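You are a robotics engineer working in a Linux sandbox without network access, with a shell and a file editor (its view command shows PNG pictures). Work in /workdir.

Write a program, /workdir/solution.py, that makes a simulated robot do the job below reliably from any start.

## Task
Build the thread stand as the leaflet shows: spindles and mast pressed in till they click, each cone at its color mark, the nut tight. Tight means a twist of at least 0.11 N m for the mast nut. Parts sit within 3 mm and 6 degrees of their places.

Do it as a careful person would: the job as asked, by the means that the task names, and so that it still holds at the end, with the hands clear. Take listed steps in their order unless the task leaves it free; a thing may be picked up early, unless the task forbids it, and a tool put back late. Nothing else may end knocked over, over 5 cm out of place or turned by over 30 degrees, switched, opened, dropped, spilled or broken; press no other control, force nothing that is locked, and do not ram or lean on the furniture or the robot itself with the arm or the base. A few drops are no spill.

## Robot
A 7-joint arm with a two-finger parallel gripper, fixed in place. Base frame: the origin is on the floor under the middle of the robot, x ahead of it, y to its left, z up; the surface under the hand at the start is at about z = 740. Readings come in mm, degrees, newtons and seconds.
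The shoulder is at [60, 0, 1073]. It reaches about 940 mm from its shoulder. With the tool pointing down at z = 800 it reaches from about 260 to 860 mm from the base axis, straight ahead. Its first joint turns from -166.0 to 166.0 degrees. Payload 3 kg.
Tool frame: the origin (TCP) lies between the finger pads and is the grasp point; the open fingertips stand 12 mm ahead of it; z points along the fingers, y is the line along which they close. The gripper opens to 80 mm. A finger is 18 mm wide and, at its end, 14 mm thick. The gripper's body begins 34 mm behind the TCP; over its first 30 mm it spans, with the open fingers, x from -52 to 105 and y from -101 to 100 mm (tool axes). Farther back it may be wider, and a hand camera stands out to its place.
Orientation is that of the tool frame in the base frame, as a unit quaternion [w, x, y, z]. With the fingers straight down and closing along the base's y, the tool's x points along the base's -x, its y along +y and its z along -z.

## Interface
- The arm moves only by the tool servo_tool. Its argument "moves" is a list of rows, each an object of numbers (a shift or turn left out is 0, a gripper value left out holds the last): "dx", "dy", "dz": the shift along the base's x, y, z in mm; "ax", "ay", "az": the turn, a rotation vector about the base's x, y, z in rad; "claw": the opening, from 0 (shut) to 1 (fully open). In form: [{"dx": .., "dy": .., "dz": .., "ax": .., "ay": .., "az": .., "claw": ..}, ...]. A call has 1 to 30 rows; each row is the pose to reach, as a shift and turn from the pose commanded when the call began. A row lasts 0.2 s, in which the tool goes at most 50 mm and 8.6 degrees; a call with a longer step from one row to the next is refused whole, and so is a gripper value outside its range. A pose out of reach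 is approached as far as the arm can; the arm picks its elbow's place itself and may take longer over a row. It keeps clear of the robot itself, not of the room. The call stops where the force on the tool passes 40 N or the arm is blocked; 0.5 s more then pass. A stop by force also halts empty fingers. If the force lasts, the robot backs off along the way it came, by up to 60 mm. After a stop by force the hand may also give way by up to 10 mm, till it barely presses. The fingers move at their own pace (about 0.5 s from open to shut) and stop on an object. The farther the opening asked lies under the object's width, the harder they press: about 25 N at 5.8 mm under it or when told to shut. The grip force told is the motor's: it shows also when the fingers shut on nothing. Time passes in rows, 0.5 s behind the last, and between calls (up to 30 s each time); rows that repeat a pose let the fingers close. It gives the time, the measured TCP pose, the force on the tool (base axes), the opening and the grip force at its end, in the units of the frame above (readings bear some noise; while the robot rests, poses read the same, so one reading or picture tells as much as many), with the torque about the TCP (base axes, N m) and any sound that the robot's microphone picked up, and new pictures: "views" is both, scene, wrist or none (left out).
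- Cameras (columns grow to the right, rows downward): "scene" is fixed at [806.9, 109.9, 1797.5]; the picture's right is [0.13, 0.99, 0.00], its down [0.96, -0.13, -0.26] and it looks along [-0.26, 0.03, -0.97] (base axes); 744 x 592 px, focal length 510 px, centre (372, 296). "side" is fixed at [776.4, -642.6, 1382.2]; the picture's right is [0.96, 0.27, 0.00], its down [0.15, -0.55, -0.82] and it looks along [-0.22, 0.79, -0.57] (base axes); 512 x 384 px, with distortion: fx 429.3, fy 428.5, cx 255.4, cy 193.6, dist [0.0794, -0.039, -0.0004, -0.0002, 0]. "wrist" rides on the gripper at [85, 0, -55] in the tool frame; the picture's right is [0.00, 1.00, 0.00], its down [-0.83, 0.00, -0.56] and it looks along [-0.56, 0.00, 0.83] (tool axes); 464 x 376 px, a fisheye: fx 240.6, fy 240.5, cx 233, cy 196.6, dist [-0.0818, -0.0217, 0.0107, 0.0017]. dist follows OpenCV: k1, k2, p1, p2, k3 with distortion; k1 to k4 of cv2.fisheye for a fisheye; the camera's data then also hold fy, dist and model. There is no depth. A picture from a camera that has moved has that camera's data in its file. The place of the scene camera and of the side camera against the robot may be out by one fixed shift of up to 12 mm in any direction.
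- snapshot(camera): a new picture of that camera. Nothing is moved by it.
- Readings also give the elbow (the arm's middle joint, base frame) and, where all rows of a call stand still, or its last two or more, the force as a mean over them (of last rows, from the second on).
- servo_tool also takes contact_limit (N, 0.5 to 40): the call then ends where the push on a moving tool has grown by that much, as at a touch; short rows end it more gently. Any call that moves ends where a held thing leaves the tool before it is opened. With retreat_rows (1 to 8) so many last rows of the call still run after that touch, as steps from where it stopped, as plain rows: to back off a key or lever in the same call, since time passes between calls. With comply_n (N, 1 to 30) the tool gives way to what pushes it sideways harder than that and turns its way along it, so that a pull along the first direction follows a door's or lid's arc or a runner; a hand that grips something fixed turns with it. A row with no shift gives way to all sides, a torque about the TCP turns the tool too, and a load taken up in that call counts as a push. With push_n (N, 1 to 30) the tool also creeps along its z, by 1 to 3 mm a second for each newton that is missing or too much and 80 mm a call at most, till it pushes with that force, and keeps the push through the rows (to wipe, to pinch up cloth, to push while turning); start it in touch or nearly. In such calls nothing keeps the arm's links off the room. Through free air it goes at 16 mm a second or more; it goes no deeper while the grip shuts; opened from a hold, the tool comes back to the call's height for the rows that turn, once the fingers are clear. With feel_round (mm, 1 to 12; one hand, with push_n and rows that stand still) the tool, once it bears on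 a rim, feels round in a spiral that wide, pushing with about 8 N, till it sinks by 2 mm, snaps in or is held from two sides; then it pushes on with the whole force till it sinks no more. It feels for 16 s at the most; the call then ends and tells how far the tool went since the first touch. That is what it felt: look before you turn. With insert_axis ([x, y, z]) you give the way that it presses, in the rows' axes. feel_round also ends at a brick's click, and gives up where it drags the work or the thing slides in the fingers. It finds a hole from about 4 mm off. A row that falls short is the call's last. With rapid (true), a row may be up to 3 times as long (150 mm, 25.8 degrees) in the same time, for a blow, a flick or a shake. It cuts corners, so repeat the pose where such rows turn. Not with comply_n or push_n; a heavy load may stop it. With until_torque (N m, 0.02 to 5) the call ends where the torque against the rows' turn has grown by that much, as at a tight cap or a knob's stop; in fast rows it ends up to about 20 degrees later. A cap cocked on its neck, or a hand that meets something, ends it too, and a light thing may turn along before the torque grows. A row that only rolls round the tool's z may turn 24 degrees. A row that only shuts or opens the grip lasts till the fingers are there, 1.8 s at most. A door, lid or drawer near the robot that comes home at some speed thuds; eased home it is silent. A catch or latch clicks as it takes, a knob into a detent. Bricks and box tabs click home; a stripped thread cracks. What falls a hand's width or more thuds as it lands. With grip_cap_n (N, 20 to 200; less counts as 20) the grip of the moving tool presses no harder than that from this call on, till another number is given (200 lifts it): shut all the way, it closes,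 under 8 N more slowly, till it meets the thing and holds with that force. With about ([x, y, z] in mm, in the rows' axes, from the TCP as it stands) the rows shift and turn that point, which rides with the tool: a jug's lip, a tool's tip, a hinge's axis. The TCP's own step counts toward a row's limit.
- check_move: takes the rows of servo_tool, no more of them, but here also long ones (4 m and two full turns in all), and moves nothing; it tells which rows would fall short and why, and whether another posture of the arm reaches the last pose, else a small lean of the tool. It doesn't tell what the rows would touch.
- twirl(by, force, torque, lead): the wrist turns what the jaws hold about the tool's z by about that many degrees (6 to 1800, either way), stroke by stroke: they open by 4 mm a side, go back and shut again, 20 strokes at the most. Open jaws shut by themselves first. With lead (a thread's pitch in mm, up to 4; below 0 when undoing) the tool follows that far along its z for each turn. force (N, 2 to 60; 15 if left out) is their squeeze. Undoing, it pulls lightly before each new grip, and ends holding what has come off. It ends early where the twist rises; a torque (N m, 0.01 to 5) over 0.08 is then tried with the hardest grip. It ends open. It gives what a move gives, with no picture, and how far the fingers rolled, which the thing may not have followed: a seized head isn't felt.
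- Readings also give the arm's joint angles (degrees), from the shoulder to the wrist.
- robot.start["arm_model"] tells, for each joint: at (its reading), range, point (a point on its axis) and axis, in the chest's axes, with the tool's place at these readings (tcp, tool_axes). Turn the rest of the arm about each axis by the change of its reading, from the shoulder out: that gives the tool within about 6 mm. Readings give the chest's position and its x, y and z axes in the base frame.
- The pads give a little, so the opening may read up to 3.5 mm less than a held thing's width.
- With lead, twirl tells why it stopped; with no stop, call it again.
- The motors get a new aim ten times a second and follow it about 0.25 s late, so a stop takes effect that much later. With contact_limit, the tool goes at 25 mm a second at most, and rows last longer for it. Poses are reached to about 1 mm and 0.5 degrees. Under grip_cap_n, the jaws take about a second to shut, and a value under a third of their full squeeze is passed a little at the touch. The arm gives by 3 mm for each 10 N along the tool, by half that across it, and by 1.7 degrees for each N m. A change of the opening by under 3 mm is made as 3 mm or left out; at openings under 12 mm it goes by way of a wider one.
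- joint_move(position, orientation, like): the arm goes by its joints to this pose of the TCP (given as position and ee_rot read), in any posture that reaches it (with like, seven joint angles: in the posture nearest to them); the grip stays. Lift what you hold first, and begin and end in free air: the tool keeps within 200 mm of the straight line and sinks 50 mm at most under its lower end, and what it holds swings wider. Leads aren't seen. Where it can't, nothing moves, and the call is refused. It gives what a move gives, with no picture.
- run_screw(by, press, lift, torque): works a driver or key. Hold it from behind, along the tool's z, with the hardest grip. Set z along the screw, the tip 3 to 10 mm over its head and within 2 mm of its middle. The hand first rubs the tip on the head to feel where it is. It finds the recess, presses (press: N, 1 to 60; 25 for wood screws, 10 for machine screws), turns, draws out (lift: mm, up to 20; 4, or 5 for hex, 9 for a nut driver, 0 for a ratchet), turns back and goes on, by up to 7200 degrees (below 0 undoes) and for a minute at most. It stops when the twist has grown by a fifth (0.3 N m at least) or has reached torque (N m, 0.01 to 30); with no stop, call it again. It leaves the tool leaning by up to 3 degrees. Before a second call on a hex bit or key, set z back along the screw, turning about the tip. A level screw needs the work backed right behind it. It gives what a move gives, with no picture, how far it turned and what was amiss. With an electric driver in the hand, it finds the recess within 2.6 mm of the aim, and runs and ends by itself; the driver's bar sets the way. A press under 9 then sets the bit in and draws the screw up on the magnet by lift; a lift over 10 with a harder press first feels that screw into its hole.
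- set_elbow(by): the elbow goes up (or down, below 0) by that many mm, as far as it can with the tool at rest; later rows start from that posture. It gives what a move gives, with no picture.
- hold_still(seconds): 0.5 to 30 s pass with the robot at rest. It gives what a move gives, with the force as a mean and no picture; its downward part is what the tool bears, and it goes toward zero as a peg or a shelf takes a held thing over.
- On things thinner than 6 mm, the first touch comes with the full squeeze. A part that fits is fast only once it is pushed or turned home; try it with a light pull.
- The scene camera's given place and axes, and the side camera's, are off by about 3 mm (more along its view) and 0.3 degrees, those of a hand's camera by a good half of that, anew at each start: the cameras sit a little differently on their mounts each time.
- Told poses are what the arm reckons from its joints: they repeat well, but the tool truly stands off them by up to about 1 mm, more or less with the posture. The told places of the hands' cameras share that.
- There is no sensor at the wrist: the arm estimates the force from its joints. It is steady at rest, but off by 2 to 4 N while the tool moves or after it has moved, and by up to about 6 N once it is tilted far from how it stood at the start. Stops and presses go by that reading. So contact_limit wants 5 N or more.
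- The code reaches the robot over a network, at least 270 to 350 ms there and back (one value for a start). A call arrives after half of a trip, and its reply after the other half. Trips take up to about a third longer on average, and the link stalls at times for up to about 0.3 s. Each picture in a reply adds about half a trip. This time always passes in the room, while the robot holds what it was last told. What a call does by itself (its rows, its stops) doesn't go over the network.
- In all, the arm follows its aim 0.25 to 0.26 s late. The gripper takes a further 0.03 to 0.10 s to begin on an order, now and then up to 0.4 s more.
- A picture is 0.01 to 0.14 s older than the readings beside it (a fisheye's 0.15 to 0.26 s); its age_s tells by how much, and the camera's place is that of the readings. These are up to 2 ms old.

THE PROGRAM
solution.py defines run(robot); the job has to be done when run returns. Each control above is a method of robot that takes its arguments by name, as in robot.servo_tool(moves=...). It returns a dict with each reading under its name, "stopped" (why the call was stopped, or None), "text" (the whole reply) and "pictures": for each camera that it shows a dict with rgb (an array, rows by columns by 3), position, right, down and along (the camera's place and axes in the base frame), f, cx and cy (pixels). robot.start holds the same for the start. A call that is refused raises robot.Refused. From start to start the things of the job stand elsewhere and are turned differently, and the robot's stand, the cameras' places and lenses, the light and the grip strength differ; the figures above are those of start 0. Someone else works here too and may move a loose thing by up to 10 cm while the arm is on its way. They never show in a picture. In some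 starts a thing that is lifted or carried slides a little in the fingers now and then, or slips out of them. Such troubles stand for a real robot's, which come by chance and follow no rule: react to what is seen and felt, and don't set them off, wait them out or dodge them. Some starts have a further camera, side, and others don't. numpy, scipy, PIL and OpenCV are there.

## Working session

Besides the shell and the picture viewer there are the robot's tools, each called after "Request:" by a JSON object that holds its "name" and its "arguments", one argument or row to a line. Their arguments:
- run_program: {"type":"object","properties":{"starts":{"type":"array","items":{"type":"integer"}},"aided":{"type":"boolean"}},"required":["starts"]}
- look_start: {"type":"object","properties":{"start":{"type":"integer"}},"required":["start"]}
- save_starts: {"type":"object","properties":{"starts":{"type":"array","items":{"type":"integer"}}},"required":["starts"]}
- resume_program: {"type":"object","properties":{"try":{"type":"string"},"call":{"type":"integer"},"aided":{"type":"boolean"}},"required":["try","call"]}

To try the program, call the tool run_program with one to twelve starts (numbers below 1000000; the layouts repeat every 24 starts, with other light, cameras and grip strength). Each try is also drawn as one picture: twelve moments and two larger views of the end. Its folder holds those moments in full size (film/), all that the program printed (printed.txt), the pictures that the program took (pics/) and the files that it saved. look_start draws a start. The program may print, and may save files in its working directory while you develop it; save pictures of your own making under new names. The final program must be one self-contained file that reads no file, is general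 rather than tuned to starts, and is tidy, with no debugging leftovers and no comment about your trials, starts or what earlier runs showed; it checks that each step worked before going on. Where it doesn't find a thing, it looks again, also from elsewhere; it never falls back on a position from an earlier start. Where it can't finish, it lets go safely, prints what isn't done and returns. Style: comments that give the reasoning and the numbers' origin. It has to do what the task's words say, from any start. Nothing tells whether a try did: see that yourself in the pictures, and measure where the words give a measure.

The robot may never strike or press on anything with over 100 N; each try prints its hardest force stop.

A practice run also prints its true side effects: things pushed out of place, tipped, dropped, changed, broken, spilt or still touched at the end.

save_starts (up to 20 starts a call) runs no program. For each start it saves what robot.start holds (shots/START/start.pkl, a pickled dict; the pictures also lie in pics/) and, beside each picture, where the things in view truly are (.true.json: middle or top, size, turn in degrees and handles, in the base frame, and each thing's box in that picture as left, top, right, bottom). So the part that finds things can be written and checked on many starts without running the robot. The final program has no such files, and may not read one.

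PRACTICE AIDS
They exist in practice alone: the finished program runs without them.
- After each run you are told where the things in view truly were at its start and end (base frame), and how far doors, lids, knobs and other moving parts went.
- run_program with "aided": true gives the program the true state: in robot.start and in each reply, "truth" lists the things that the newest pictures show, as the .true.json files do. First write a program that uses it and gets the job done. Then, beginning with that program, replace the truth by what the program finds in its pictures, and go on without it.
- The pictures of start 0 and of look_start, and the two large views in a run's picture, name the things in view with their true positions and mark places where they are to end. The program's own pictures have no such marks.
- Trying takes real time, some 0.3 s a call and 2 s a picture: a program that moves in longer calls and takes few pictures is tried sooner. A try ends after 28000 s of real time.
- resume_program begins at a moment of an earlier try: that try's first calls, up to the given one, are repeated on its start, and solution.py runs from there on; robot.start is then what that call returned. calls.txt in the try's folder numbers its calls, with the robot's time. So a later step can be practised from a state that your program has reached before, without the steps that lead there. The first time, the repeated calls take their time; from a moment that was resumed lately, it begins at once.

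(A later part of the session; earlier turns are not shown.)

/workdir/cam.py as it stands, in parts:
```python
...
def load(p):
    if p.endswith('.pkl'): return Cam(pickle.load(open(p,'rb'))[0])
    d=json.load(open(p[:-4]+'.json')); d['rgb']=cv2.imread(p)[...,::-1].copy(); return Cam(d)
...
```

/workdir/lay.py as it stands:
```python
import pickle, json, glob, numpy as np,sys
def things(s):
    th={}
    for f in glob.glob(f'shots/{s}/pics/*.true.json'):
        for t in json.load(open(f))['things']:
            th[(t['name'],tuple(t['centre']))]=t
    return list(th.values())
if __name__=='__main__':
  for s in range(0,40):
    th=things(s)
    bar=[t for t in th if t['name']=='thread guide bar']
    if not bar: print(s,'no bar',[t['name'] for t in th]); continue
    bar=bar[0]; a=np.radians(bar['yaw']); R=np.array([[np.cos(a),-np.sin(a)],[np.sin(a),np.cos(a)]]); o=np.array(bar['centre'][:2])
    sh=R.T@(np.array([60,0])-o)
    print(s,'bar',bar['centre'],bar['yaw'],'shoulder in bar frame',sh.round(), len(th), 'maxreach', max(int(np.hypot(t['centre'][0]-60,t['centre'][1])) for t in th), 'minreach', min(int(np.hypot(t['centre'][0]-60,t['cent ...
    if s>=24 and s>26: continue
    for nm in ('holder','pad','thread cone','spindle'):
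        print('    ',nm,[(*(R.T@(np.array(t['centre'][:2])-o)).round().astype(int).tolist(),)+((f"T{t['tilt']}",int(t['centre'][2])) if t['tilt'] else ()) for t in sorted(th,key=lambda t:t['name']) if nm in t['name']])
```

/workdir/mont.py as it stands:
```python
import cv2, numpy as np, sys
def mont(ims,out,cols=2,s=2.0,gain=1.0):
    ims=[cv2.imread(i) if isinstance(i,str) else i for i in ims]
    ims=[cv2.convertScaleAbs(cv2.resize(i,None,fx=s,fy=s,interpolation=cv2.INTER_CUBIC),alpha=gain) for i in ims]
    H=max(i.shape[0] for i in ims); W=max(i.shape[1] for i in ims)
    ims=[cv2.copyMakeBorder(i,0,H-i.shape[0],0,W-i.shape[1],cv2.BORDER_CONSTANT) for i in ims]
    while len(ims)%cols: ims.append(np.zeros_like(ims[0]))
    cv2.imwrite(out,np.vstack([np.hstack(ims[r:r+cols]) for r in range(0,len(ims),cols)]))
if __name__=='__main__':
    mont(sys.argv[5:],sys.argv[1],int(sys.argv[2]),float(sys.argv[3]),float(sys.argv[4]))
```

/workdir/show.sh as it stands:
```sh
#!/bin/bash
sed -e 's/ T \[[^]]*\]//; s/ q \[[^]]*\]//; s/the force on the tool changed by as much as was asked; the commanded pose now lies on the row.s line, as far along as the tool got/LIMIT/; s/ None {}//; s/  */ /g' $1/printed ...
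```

View /workdir/start0/pics/000_scene.png

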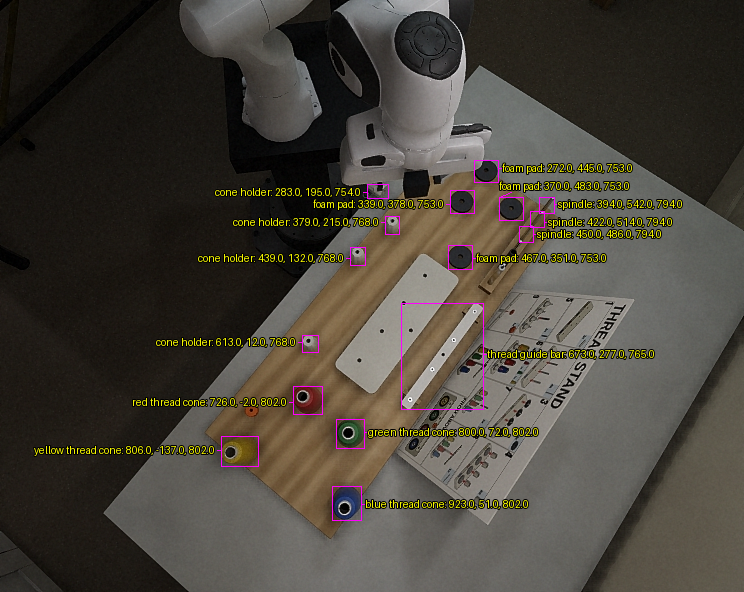

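View /workdir/v/m_scene0.png

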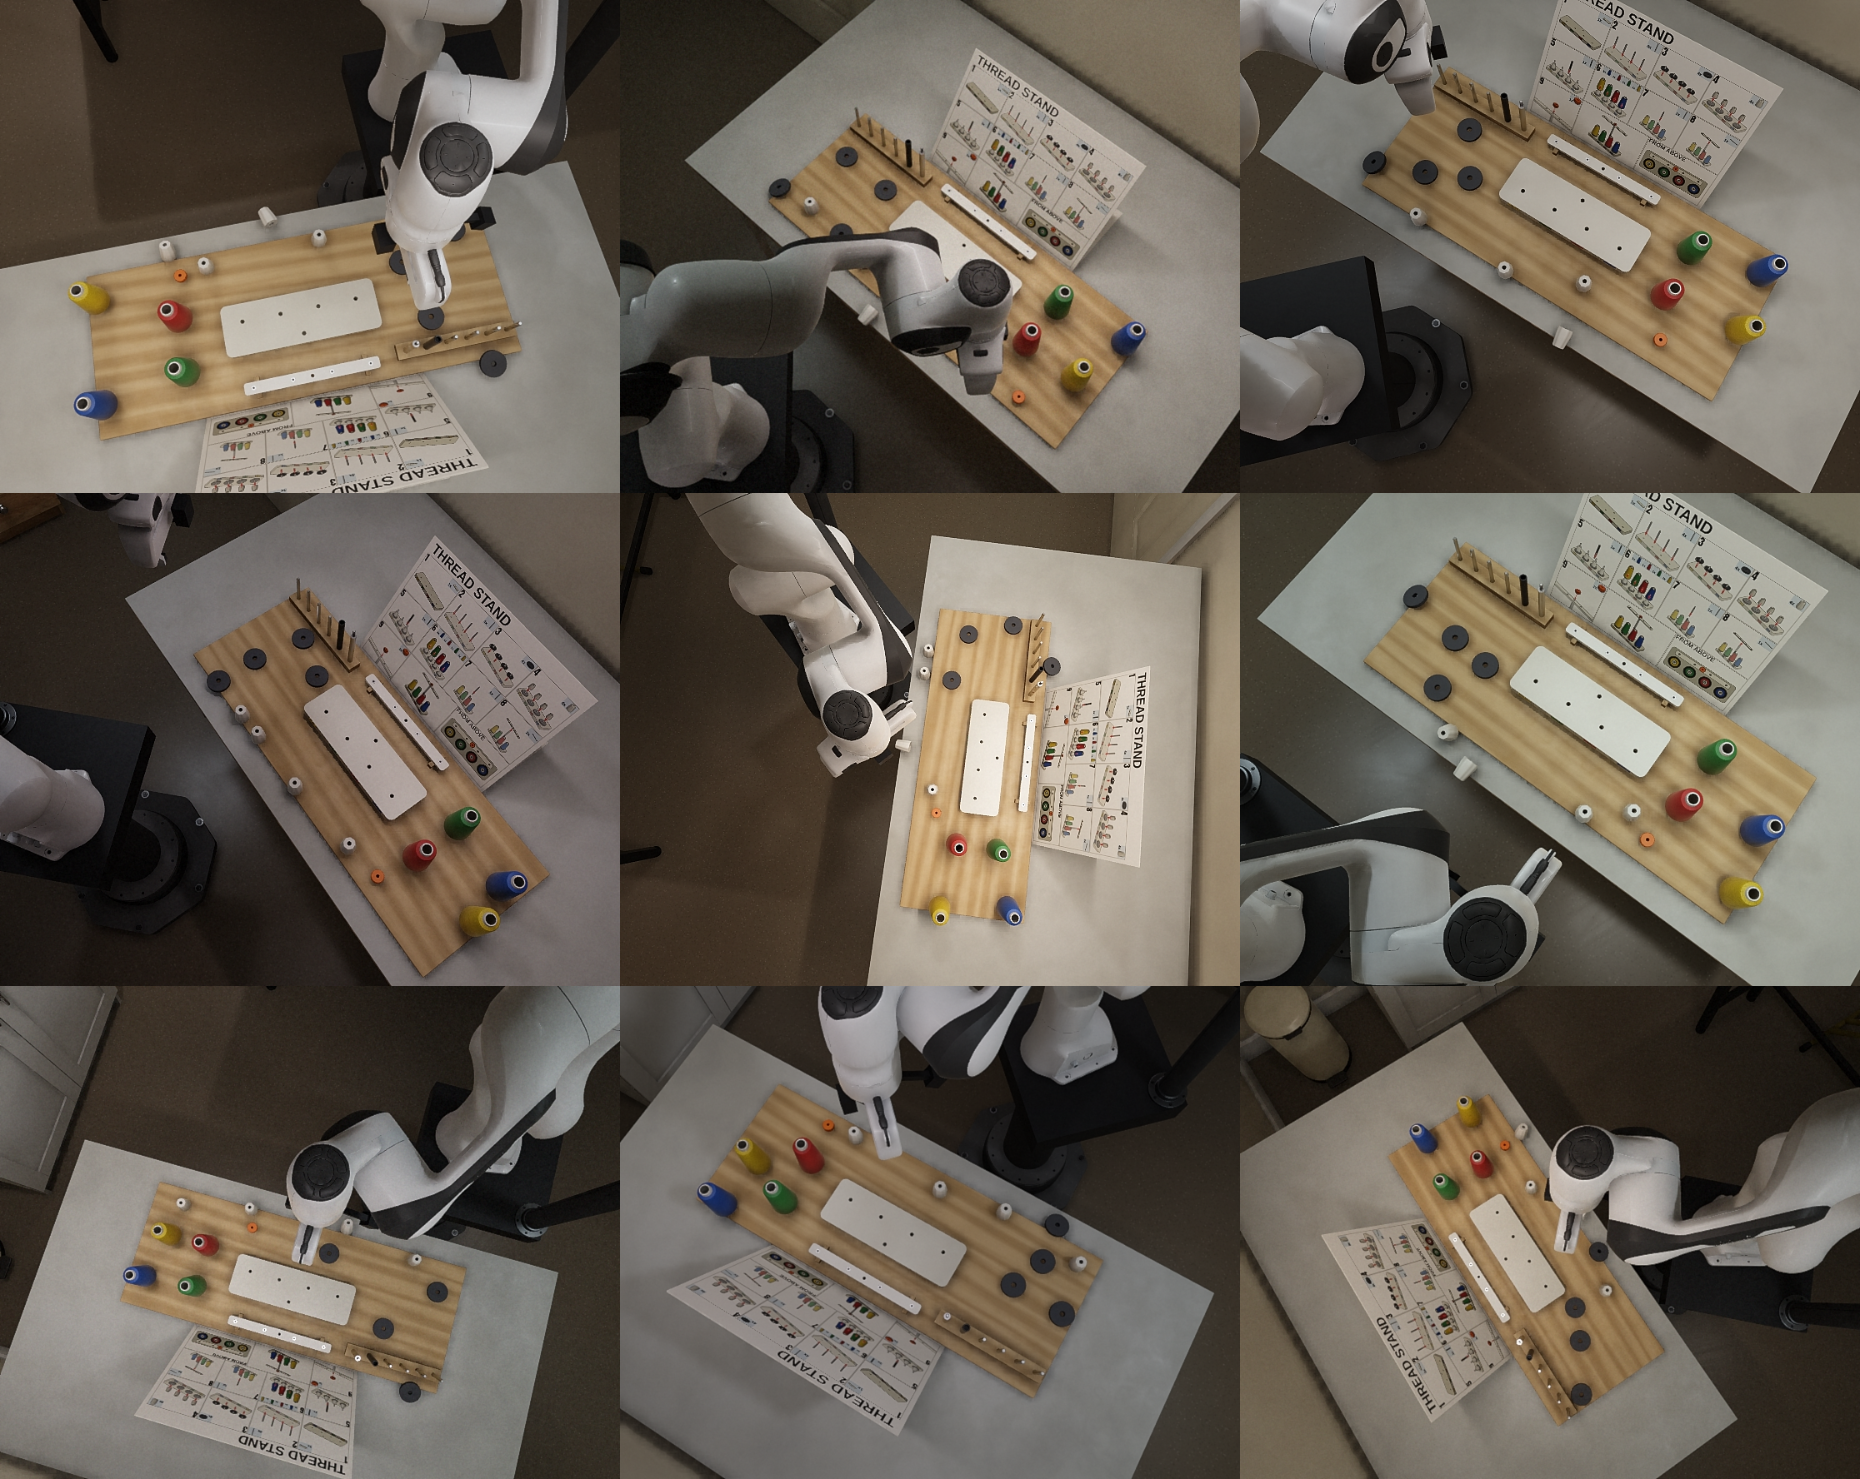

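```bash
cd /workdir && python3 lay.py | head -130 | cut -c1-200; python3 -c "
import pickle
d=pickle.load(open('shots/0/start.pkl','rb'))
print(d.keys()); print(d['arm_model']); print(d['text'])"
```

```text
0 bar [673.0, 277.0, 765.0] -45.0 shoulder in bar frame [-238. -629.] 16 maxreach 864 minreach 296
     holder [(-164, -252), (-218, -334, 'T97', 754), (-63, -268), (145, -230)]
     pad [(-360, -69), (-198, -93), (-402, -165), (-308, -165)]
     thread cone [(337, 17), (235, -55), (235, -160), (387, -199)]
     spindle [(-385, -10), (-345, -10), (-305, -10)]
1 bar [380.0, 572.0, 765.0] 0.0 shoulder in bar frame [-320. -572.] 16 maxreach 899 minreach 339
     holder [(27, -336, 'T97', 754), (239, -302, 'T21', 763), (-68, -266), (167, -254)]
     pad [(-346, 47, 'T14', 751), (-252, -65), (-345, -233), (-224, -185)]
     thread cone [(395, -27), (235, -55), (235, -160), (391, -228)]
     spindle [(-385, -10), (-345, -10), (-305, -10)]
2 bar [602.0, 419.0, 765.0] -45.0 shoulder in bar frame [ -87. -680.] 16 maxreach 808 minreach 349
     holder [(-139, -249), (-318, -233), (-50, -332, 'T97', 754), (203, -227)]
     pad [(-355, -85), (-226, -89), (-411, -245, 'T20', 753), (-223, -235)]
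     thread cone [(386, -24), (235, -54), (235, -161), (354, -151)]
     spindle [(-385, -10), (-344, -11), (-304, -10)]
3 bar [673.0, 277.0, 765.0] -45.0 shoulder in bar frame [-238. -629.] 16 maxreach 862 minreach 348
     holder [(-56, -281), (107, -334, 'T97', 754), (-263, -281), (89, -222)]
     pad [(-310, -194), (-285, -67), (-412, -233, 'T21', 753), (-224, -156)]
     thread cone [(373, -21), (235, -55), (235, -160), (389, -141)]
     spindle [(-385, -10), (-345, -10), (-305, -10)]
4 bar [709.0, 313.0, 765.0] -45.0 shoulder in bar frame [-238. -680.] 16 maxreach 864 minreach 404
     holder [(-18, -274), (-214, -276), (-154, -274), (141, -257)]
     pad [(-315, -274), (-200, -90), (-316, -179), (-297, -59)]
     thread cone [(370, -66), (235, -56), (235, -161), (388, -148)]
     spindle [(-385, -11), (-344, -11), (-305, -11)]
5 bar [673.0, 206.0, 765.0] -45.0 shoulder in bar frame [-288. -579.] 16 maxreach 870 minreach 278
     holder [(-4, -333, 'T97', 754), (-210, -303), (-276, -301), (105, -239)]
     pad [(-383, -72), (-279, 47, 'T15', 751), (-340, -194), (-202, -226)]
     thread cone [(374, -13), (235, -55), (235, -160), (396, -184)]
     spindle [(-385, -9), (-345, -10), (-305, -10)]
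6 bar [280.0, 772.0, 765.0] 0.0 shoulder in bar frame [-220. -772.] 16 maxreach 878 minreach 447
     holder [(-186, -302, 'T20', 763), (-120, -336, 'T97', 754), (103, -273), (171, -221)]
     pad [(-258, -243), (-294, -144), (-412, -121, 'T20', 753), (-213, -154)]
     thread cone [(367, -118), (235, -55), (235, -160), (394, -230)]
     spindle [(-385, -10), (-345, -10), (-305, -10)]
7 bar [380.0, 622.0, 765.0] 0.0 shoulder in bar frame [-320. -622.] 16 maxreach 895 minreach 356
     holder [(-274, -268), (158, -279), (-89, -304, 'T20', 763), (326, -243)]
     pad [(-346, 48, 'T14', 750), (-244, -82), (-351, -206), (-64, -225)]
     thread cone [(364, -44), (235, -55), (235, -160), (335, -160)]
     spindle [(-385, -10), (-345, -10), (-305, -10)]
8 bar [602.0, 419.0, 765.0] -45.0 shoulder in bar frame [ -87. -680.] 16 maxreach 817 minreach 421
     holder [(-180, -269), (-363, -246), (-37, -243), (185, -258)]
     pad [(-382, -140), (-269, -144), (-290, -303, 'T12', 750), (-299, -217)]
     thread cone [(345, 14), (235, -54), (235, -161), (336, -100)]
     spindle [(-385, -10), (-344, -11), (-304, -10)]
9 bar [638.0, 242.0, 765.0] -45.0 shoulder in bar frame [-238. -580.] 16 maxreach 794 minreach 315
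     holder [(-204, -247), (264, -299, 'T23', 764), (-7, -305), (122, -236)]
     pad [(-378, -55), (-197, -159), (-114, -289, 'T19', 753), (-271, -124)]
     thread cone [(375, -74), (235, -55), (235, -161), (373, -209)]
     spindle [(-385, -10), (-345, -10), (-305, -11)]
10 bar [380.0, 572.0, 765.0] 0.0 shoulder in bar frame [-320. -572.] 16 maxreach 873 minreach 272
     holder [(-179, -304), (-275, -303, 'T19', 763), (274, -261), (62, -223)]
     pad [(-324, -55), (-263, -128), (-361, -255), (-248, -226)]
     thread cone [(380, -49), (235, -55), (235, -160), (363, -179)]
     spindle [(-385, -10), (-345, -10), (-305, -10)]
11 bar [380.0, 622.0, 765.0] 0.0 shoulder in bar frame [-320. -622.] 16 maxreach 866 minreach 321
     holder [(-328, -301, 'T21', 763), (-122, -305, 'T19', 763), (168, -306, 'T19', 763), (66, -221)]
     pad [(-373, -92), (-218, -82), (-332, 47, 'T14', 751), (-233, -222)]
     thread cone [(353, -76), (235, -55), (235, -160), (376, -225)]
     spindle [(-385, -10), (-345, -10), (-305, -10)]
12 bar [330.0, 622.0, 765.0] 0.0 shoulder in bar frame [-270. -622.] 16 maxreach 871 minreach 337
     holder [(-29, -277), (172, -275), (-135, -273), (82, -242)]
     pad [(-332, -263), (-296, -122), (-209, -290, 'T18', 752), (-215, -177)]
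     thread cone [(347, -6), (235, -55), (235, -160), (378, -215)]
     spindle [(-385, -10), (-345, -10), (-305, -10)]
13 bar [709.0, 313.0, 765.0] -45.0 shoulder in bar frame [-238. -680.] 16 maxreach 890 minreach 381
     holder [(-88, -329, 'T97', 754), (-308, -282), (170, -281), (105, -240)]
     pad [(-342, 50, 'T13', 750), (-269, -86), (-148, -252), (-292, -197)]
     thread cone [(372, -31), (235, -56), (235, -161), (384, -214)]
     spindle [(-385, -11), (-344, -11), (-305, -11)]
14 bar [638.0, 242.0, 765.0] -45.0 shoulder in bar frame [-238. -580.] 16 maxreach 780 minreach 296
     holder [(-129, -304, 'T21', 763), (-215, -279), (302, -303, 'T19', 763), (267, -236)]
     pad [(-395, -182), (-36, -214), (-324, -287, 'T21', 753), (-268, -121)]
     thread cone [(366, -84), (235, -55), (235, -161), (355, -212)]
     spindle [(-385, -10), (-345, -10), (-305, -11)]
15 bar [572.0, -280.0, 765.0] -90.0 shoulder in bar frame [-280. -512.] 16 maxreach 766 minreach 263
     holder [(-376, -262), (66, -304, 'T19', 763), (-266, -249), (105, -240)]
     pad [(-346, -137), (-34, -221), (-184, -243), (-263, -101)]
     thread cone [(352, -79), (235, -55), (235, -160), (386, -208)]
     spindle [(-385, -10), (-345, -10), (-305, -10)]
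16 bar [673.0, 277.0, 765.0] -45.0 shoulder in bar frame [-238. -629.] 16 maxreach 868 minreach 362
     holder [(16, -242), (-234, -248), (-84, -301, 'T22', 763), (135, -252)]
     pad [(-391, -122), (-292, 59, 'T11', 749), (-309, -269), (-191, -119)]
     thread cone [(362, -1), (235, -55), (235, -160), (369, -208)]
     spindle [(-385, -10), (-345, -10), (-305, -10)]
17 bar [380.0, 672.0, 765.0] 0.0 shoulder in bar frame [-320. -672.] 16 maxreach 906 minreach 418
     holder [(-60, -258), (-167, -283), (-6, -303, 'T18', 763), (323, -234)]
     pad [(-371, -72), (-205, -119), (-313, -251), (-241, -228)]
     thread cone [(358, -70), (235, -55), (235, -160), (335, -160)]
     spindle [(-385, -10), (-345, -10), (-305, -10)]
18 bar [673.0, 277.0, 765.0] -45.0 shoulder in bar frame [-238. -629.] 16 maxreach 855 minreach 326
     holder [(-310, -247), (-208, -304, 'T18', 763), (12, -197), (270, -255)]
     pad [(-343, -170), (-270, -85), (-106, -290, 'T18', 752), (-244, -194)]
     thread cone [(344, -1), (235, -55), (235, -160), (404, -109)]
     spindle [(-385, -10), (-345, -10), (-305, -10)]
19 bar [280.0, 622.0, 765.0] 0.0 shoulder in bar frame [-220. -622.] 16 maxreach 841 minreach 291
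     holder [(-273, -335, 'T97', 754), (-35, -240), (159, -302), (272, -252)]
     pad [(-122, -266), (-247, -96), (-402, -211), (-252, -190)]
     thread cone [(357, -10), (235, -55), (235, -160), (398, -145)]
     spindle [(-385, -10), (-345, -10), (-305, -10)]
20 bar [380.0, 572.0, 765.0] 0.0 shoulder in bar frame [-320. -572.] 16 maxreach 853 minreach 318
     holder [(-142, -274), (131, -302), (-24, -270), (105, -240)]
     pad [(-388, -159), (-241, -87), (-329, -254), (-226, -161)]
     thread cone [(366, -64), (235, -55), (235, -160), (341, -193)]
     spindle [(-385, -10), (-345, -10), (-305, -10)]
21 bar [330.0, 722.0, 765.0] 0.0 shoulder in bar frame [-270. -722.] 16 maxreach 906 minreach 430
     holder [(-403, -117), (-74, -243), (29, -273), (156, -223)]
     pad [(-303, -293, 'T16', 751), (-202, -153), (-174, -294, 'T16', 751), (-210, -77)]
     thread cone [(370, -80), (235, -55), (235, -160), (353, -184)]
     spindle [(-385, -10), (-345, -10), (-305, -10)]
22 bar [673.0, 277.0, 765.0] -45.0 shoulder in bar frame [-238. -629.] 16 maxreach 836 minreach 297
     holder [(-409, -240), (-152, -247), (-234, -332, 'T97', 754), (74, -221)]
     pad [(-340, 54, 'T12', 750), (-289, -74), (-332, -244), (-223, -156)]
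     thread cone [(381, -66), (235, -55), (235, -160), (394, -223)]
     spindle [(-385, -10), (-345, -10), (-305, -10)]
23 bar [673.0, 206.0, 765.0] -45.0 shoulder in bar frame [-288. -579.] 16 maxreach 851 minreach 345
     holder [(-126, -274), (204, -304), (-12, -276), (83, -259)]
     pad [(-350, -122), (-196, -213), (-378, 50, 'T13', 750), (-280, -222)]
     thread cone [(350, -15), (235, -55), (235, -160), (355, -129)]
     spindle [(-385, -9), (-345, -10), (-305, -10)]
24 bar [673.0, 277.0, 765.0] -45.0 shoulder in bar frame [-238. -629.] 16 maxreach 864 minreach 296
     holder [(-164, -252), (-218, -334, 'T97', 754), (-63, -268), (145, -230)]
     pad [(-360, -69), (-198, -93), (-402, -165), (-308, -165)]
     thread cone [(337, 17), (235, -55), (235, -160), (387, -199)]
     spindle [(-385, -10), (-345, -10), (-305, -10)]
25 bar [380.0, 572.0, 765.0] 0.0 shoulder in bar frame [-320. -572.] 16 maxreach 899 minreach 339
     holder [(27, -336, 'T97', 754), (239, -302, 'T21', 763), (-68, -266), (167, -254)]
     pad [(-346, 47, 'T14', 751), (-252, -65), (-345, -233), (-224, -185)]
     thread cone [(395, -27), (235, -55), (235, -160), (391, -228)]
     spindle [(-385, -10), (-345, -10), (-305, -10)]
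dict_keys(['stopped', 'text', 'time', 'position', 'ee_rot', 'force', 'torque', 'opening', 'finger_force', 'joint angles', 'elbow', 'chest position', 'chest axes', 'pictures', 'arm_model'])
{'at': [29.26, -19.25, 0.03, 135.96, 0.0, 63.3, 29.3], 'range': [[-164.0, 164.0], [-99.0, 99.0], [-164.0, 164.0], [6.0, 174.0], [-164.0, 164.0], [-33.0, 179.0], [-209.0, 119.0]], 'point': [[60.0, 0.0, 0.0], [60.0, 0.0, 0.0], [-30.9, -50.9, 298.3], [37.0, -12.8, 325.5], [368.6, 173.1, 226.7], [368.6, 173.1, 226.7], [445.3, 216.1, 119.6]], 'axis': [[0.0, 0.0, 1.0], [-0.4888, 0.8724, 0.0], [-0.2876, -0.1612, 0.9441], [-0.4892, 0.8722, -0.0002], [0.7792, 0.437, -0.4494], [-0.4892, 0.8722, -0.0002], [0.0, -0.0003, -1.0]], 'slides': [False, False, False, False, False, False, False], 'tcp': [445.3, 216.1, 19.6], 'tool_axes': [[-1.0, 0.0001, 0.0], [0.0001, 1.0, -0.0003], [0.0, -0.0003, -1.0]]}
time: 0.0
position: [445.2, 216.0, 1092.7]
ee_rot: [0.0, 0.0, 1.0, 0.0]
force: [0.0, 0.0, 0.0]
torque: [0.0, 0.0, 0.01]
opening: 79.9
finger_force: 0.1
joint angles: [29.3, -19.2, 0.0, 136.0, 0.0, 63.3, 29.3]
elbow: [37.1, -12.9, 1398.9]
chest position: [0.1, 0.2, 1073.2]
chest axes: [[1.0, 0.0, 0.0], [0.0, 1.0, 0.0], [0.0, 0.0, 1.0]]
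```

```bash
cd /workdir && python3 mont.py v/a.png 4 1.0 1.3 runs/004_start0/{cal0,cal5,m0,m1,s0,l0,l1,h0,h1,c0,c1,n0}.png && python3 mont.py v/b.png 4 1.0 1.3 runs/005_start0/{sp_pre,sp_over0,sp_in0,pad_pre,pad_held,pad_over,pad_done,h_held,h_over,h_done}.png runs/007_start24/{cone_pre,cone_held}.png
```

```text
(no output)
```

View /workdir/v/a.png

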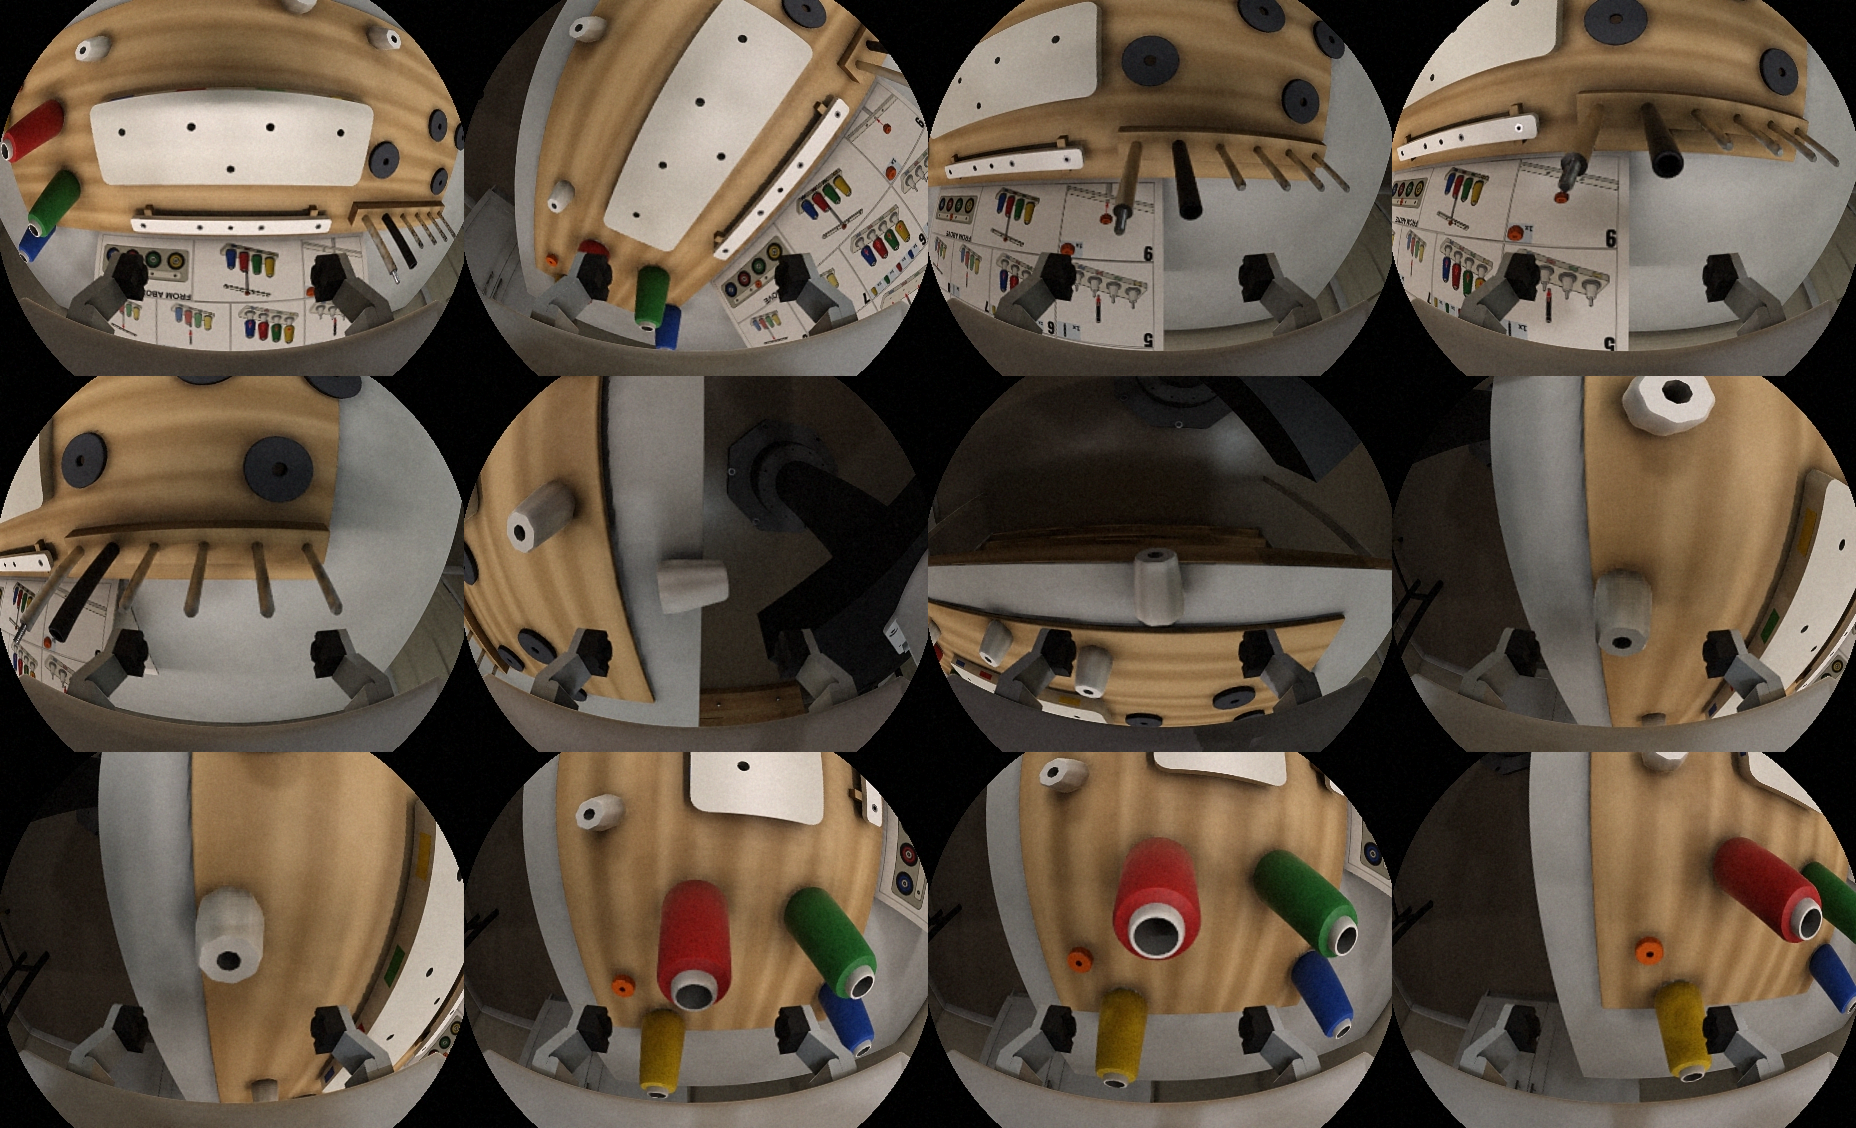

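View /workdir/v/b.png

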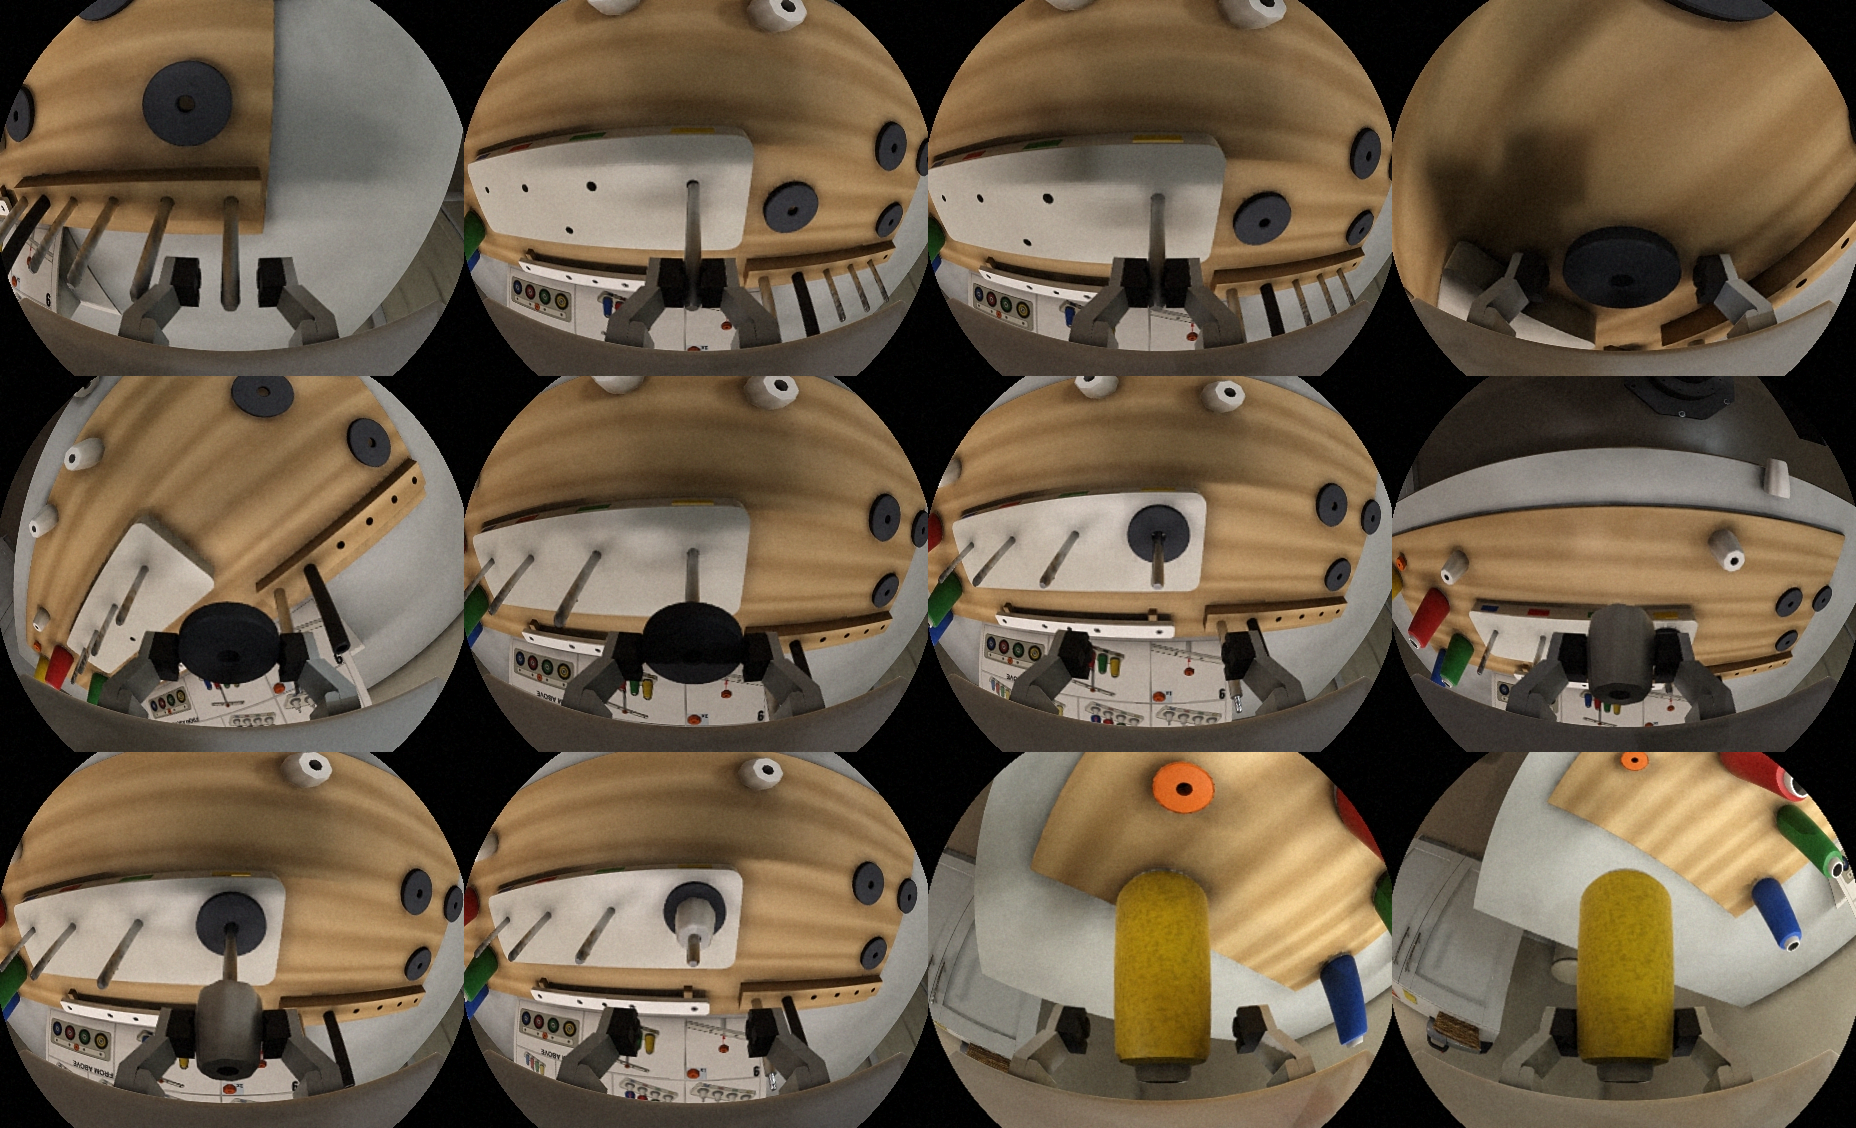

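```bash
cd /workdir && df -h . | tail -1; du -sh runs shots; cat runs/007_start24/calls.txt | head -8 | cut -c1-250; ls runs/007_start24/pics | head; cat runs/007_start24/pics/*1_wrist.json | head -c 900; echo; bash show.sh runs/007_start24 | tail -22 | cut -c1-330; python3 -c "import cv2,scipy,numpy,sys;print(cv2.__version__,scipy.__version__,numpy.__version__,sys.version)"
```

```text
/dev/vda        252G  1.7G   80G   3% /
146M	runs
139M	shots
1 2.9 s servo_tool
2 4.7 s servo_tool
3 8.0 s servo_tool
4 8.3 s snapshot
5 10.1 s servo_tool
6 11.9 s servo_tool
7 12.2 s snapshot
8 14.5 s servo_tool
090_wrist.json
090_wrist.png
094_wrist.json
094_wrist.png
106_wrist.json
106_wrist.png
110_wrist.json
110_wrist.png
113_wrist.json
113_wrist.png

258 go [ 60. -230. 966.] | t 124.6 p [ 59.54 -229.95 966.6 ] F [ 2.97 0.14 -0.2 ] op 42.0 25.8 []
263 go [ 60. -230. 845.] | t 126.5 p [ 60.39 -230.38 845. ] F [ 1.7 -0.42 0.1 ] op 42.0 26.4 []
 TRUE yellow thread cone [ 60.81 -230.52 811. ] 0 -66.0 [758.0, 865.0]
269 go [ 60. -230. 826.] None {'contact_limit': 5} | t 128.2 p [ 60.6 -230.3 835.5] F [ 0.92 -0.49 1.7 ] op 42.0 25.7 ["stopped in row 4: LIMIT"]
 TRUE yellow thread cone [ 61.52 -229.81 802. ] 0 -66.0 [749.0, 855.0]
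273 grip 60 {} | t 129.8 p [ 60.6 -230.3 835.5] F [ 0.76 -0.28 1.78] op 60.2 0.0 []
274 go [ 40.53 -243.69 901.21] | t 131.2 p [ 40.8 -243.6 901.1] F [ 1.13 -0.14 0.3 ] op 60.2 0.0 []
 TRUE yellow thread cone [ 60.81 -230.52 802. ] 0 -66.0 [749.0, 855.0]
277 go [ 60. -230. 960.] | t 133.9 p [ 59.68 -230.09 960.3 ] F [-0.42 0.57 -0.4 ] op 60.2 0.0 []
280 go [ 319.2 -235.8 960. ] 42 {} | t 136.5 p [ 319.19 -236.17 959.7 ] F [-0.71 0.28 -0.8 ] op 42.0 0.0 []
283 go [ 319.2 -235.8 790. ] | t 138.5 p [ 319.47 -235.04 789.9 ] F [ 0.78 -1.2 1.6 ] op 42.0 0.1 []
285 go [ 319.2 -235.8 765. ] None {'contact_limit': 6} | t 140.3 p [ 319.54 -235.96 766. ] F [-1.34 0.21 0.7 ] op 42.0 0.1 []
290 grip 0 {} | t 142.5 p [ 319.4 -235.82 765.6 ] F [-1.48 0.12 0.74] op 23.8 25.7 []
296 go [ 319.2 -235.8 1040. ] | t 144.9 p [ 318.76 -235.61 1039.8 ] F [ 1.2 -0.64 0.4 ] op 23.8 26.4 []
305 go [ 0.15 -80.8 1040. ] | t 148.2 p [ -0.35 -80.82 1039.6 ] F [ 0.35 -0.49 0.2 ] op 23.8 26.2 []
309 go [ 0.15 -80.8 1010. ] | t 149.7 p [ 0.49 -81.11 1010.2 ] F [-0.02 0.54 0.93] op 23.8 25.5 []
318 go [ 0.15 -80.8 990. ] None {'contact_limit': 5} | t 152.0 p [ -0. -80.89 1001.1 ] F [-0.07 0.35 1.9 ] op 23.8 25.5 ["stopped in row 5: LIMIT"]
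 TRUE thread guide bar [ 0. -80.61 975. ] 0 -45.0 [971.0, 979.0]
514 twirl | t 203.8 p [ -0.42 -80.04 1000.1 ] F [-0.47 0.11 -0.39] op 37.8 0.0 ['fingers rolled: 720.0', 'strokes: 6']
643 twirl | t 254.8 p [ 0.42 -81.46 997.8 ] F [ 0.18 -0.66 -0.1 ] op 37.8 0.1 ['fingers rolled: 720.0', 'strokes: 6']
801 twirl | t 312.8 p [ 0.42 -81.03 995.3 ] F [-0.49 0.37 -0.09] op 37.8 0.0 ['fingers rolled: 701.0', 'strokes: 7', 'stopped: the twist at the wrist rose to the torque asked for']
804 go [ 0.42 -81.03 1045.3 ] 50 {} | t 314.7 p [ 0.64 -81.11 1045.3 ] F [-0.57 -0.14 0. ] op 49.7 0.1 []
4.12.0 1.16.1 2.3.5 3.13.15 (main, Aug  5 2026, 12:25:43) [GCC 15.3.0]cat: 'runs/007_start24/pics/*1_wrist.json': No such file or directory
```

```bash
cd /workdir && bash show.sh runs/005_start0 | cut -c1-260 | sed -n 1,200p | grep -v "go \[.*\] \[\]$" | grep -i -E "grip|limit|push|feel|heard|left" | head -50
```

```text
grip 0 {} | t 6.8 p [-384.03 -9.69 829.7 ] F [-0.59 0.3 0.88] op 7.9 25.1 []
go [-112.3 -126.8 825. ] None {'contact_limit': 7} | t 17.3 p [-112.5 -126.64 835.8 ] F [-0.35 -0.92 -0.7 ] op 7.9 24.8 ['heard: snap', "stopped in row 6: LIMIT"]
go [-112.43 -126.71 825.8 ] None {'contact_limit': 30} | t 20.5 p [-112.36 -126.36 835.8 ] F [-2.19 -8.7 21.3 ] op 7.9 25.2 []
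grip 26 {} | t 24.8 p [-112.43 -126.43 835.7 ] F [0.49 0.74 2.03] op 25.9 0.0 []
grip 0 {'grip_cap_n': 200} | t 32.2 p [-344.64 -10.18 828.7 ] F [ 1.04 -0.18 2.75] op 7.9 24.9 []
go [ -36.5 -126.8 825. ] None {'contact_limit': 7} | t 43.1 p [ -37.41 -127.07 834.8 ] F [-0.85 -2.55 -0.5 ] op 7.9 24.9 ['heard: snap', "stopped in row 7: LIMIT"]
still {'push_n': 28, 'feel_round': 4} | t 52.7 p [ -37.41 -127.07 834.7 ] F [-1.2 -0.49 9.41] op 7.9 25.0 ['the tool went since the first touch: [-0.1, 0.0, -0.1]', 'stopped in row 5: it sank and bears again, or is held from two sides; the commanded pose is no
grip 26 {} | t 56.1 p [ -37.48 -127.14 834.7 ] F [0.19 0.04 0.53] op 25.9 0.1 []
grip 0 {} | t 63.9 p [-304.9 -10.04 829.4 ] F [0.01 0.87 1.47] op 7.9 25.1 []
go [ 39.1 -126.8 825. ] None {'contact_limit': 7} | t 75.0 p [ 38.61 -127.14 836.6 ] F [0.07 0.07 2.2 ] op 7.9 25.1 ["stopped in row 7: LIMIT"]
still {'push_n': 28, 'feel_round': 4} | t 93.9 p [ 37.26 -126.5 834.3 ] F [-0.95 -0.18 9.11] op 7.9 24.5 ['the tool went since the first touch: [-0.7, 1.0, -2.0]']
grip 26 {} | t 97.8 p [ 37.05 -126.43 834.6 ] F [ 0.76 -0.17 0.22] op 25.9 0.0 []
grip 0 {} | t 105.8 p [-264.81 -9.83 828.9 ] F [-0.46 -0.69 1.92] op 7.9 25.2 []
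go [ 115.1 -126.8 825. ] None {'contact_limit': 7} | t 116.2 p [ 114.55 -126.15 851.2 ] F [ 1.56 -0.28 1.5 ] op 7.9 25.4 ["stopped in row 3: LIMIT"]
still {'push_n': 28, 'feel_round': 4} | t 126.6 p [ 112.71 -126.71 830.6 ] F [ 0.67 -0.64 9.98] op 7.9 25.4 ['the tool went since the first touch: [-2.1, 1.0, -20.4]', 'heard: snap', 'stopped in row 5: it sank and bears again, or is held from two sides; the co
grip 26 {} | t 130.1 p [ 113.7 -126.15 830.6 ] F [-0.23 -0.33 1.92] op 25.9 0.1 []
grip 47 {} | t 138.2 p [-198.06 -93.41 761.7 ] F [-0.47 -0.23 1.94] op 47.7 2.1 []
grip 44 {} | t 139.7 p [-197.99 -93.48 761.8 ] F [-0.45 -0.22 1.89] op 40.0 13.9 ['stopped in row 3: the held thing left the tool; the commanded pose is now the measured one']
go [-112.3 -126.8 782. ] None {'contact_limit': 6} | t 149.2 p [-112.29 -126.29 811.9 ] F [-1.91 -0.49 3.3 ] op 45.4 4.2 ["stopped in row 13: LIMIT"]
grip 62 {} | t 152.2 p [-112.85 -126.85 812.1 ] F [-0.54 -0.45 1.53] op 62.3 0.0 []
grip 0 {} | t 159.4 p [ -62.37 -268.42 772. ] F [-0.3 0.9 1.72] op 30.1 25.2 []
go [-112.3 -126.8 800. ] None {'contact_limit': 6} | t 169.0 p [-111.86 -126.57 811.9 ] F [-1.27 -0.42 1.7 ] op 30.1 24.9 ["stopped in row 15: LIMIT"]
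grip 50 {} | t 172.0 p [-111.86 -126.43 811.9 ] F [-1.13 -0.21 1.56] op 50.0 0.1 []
```

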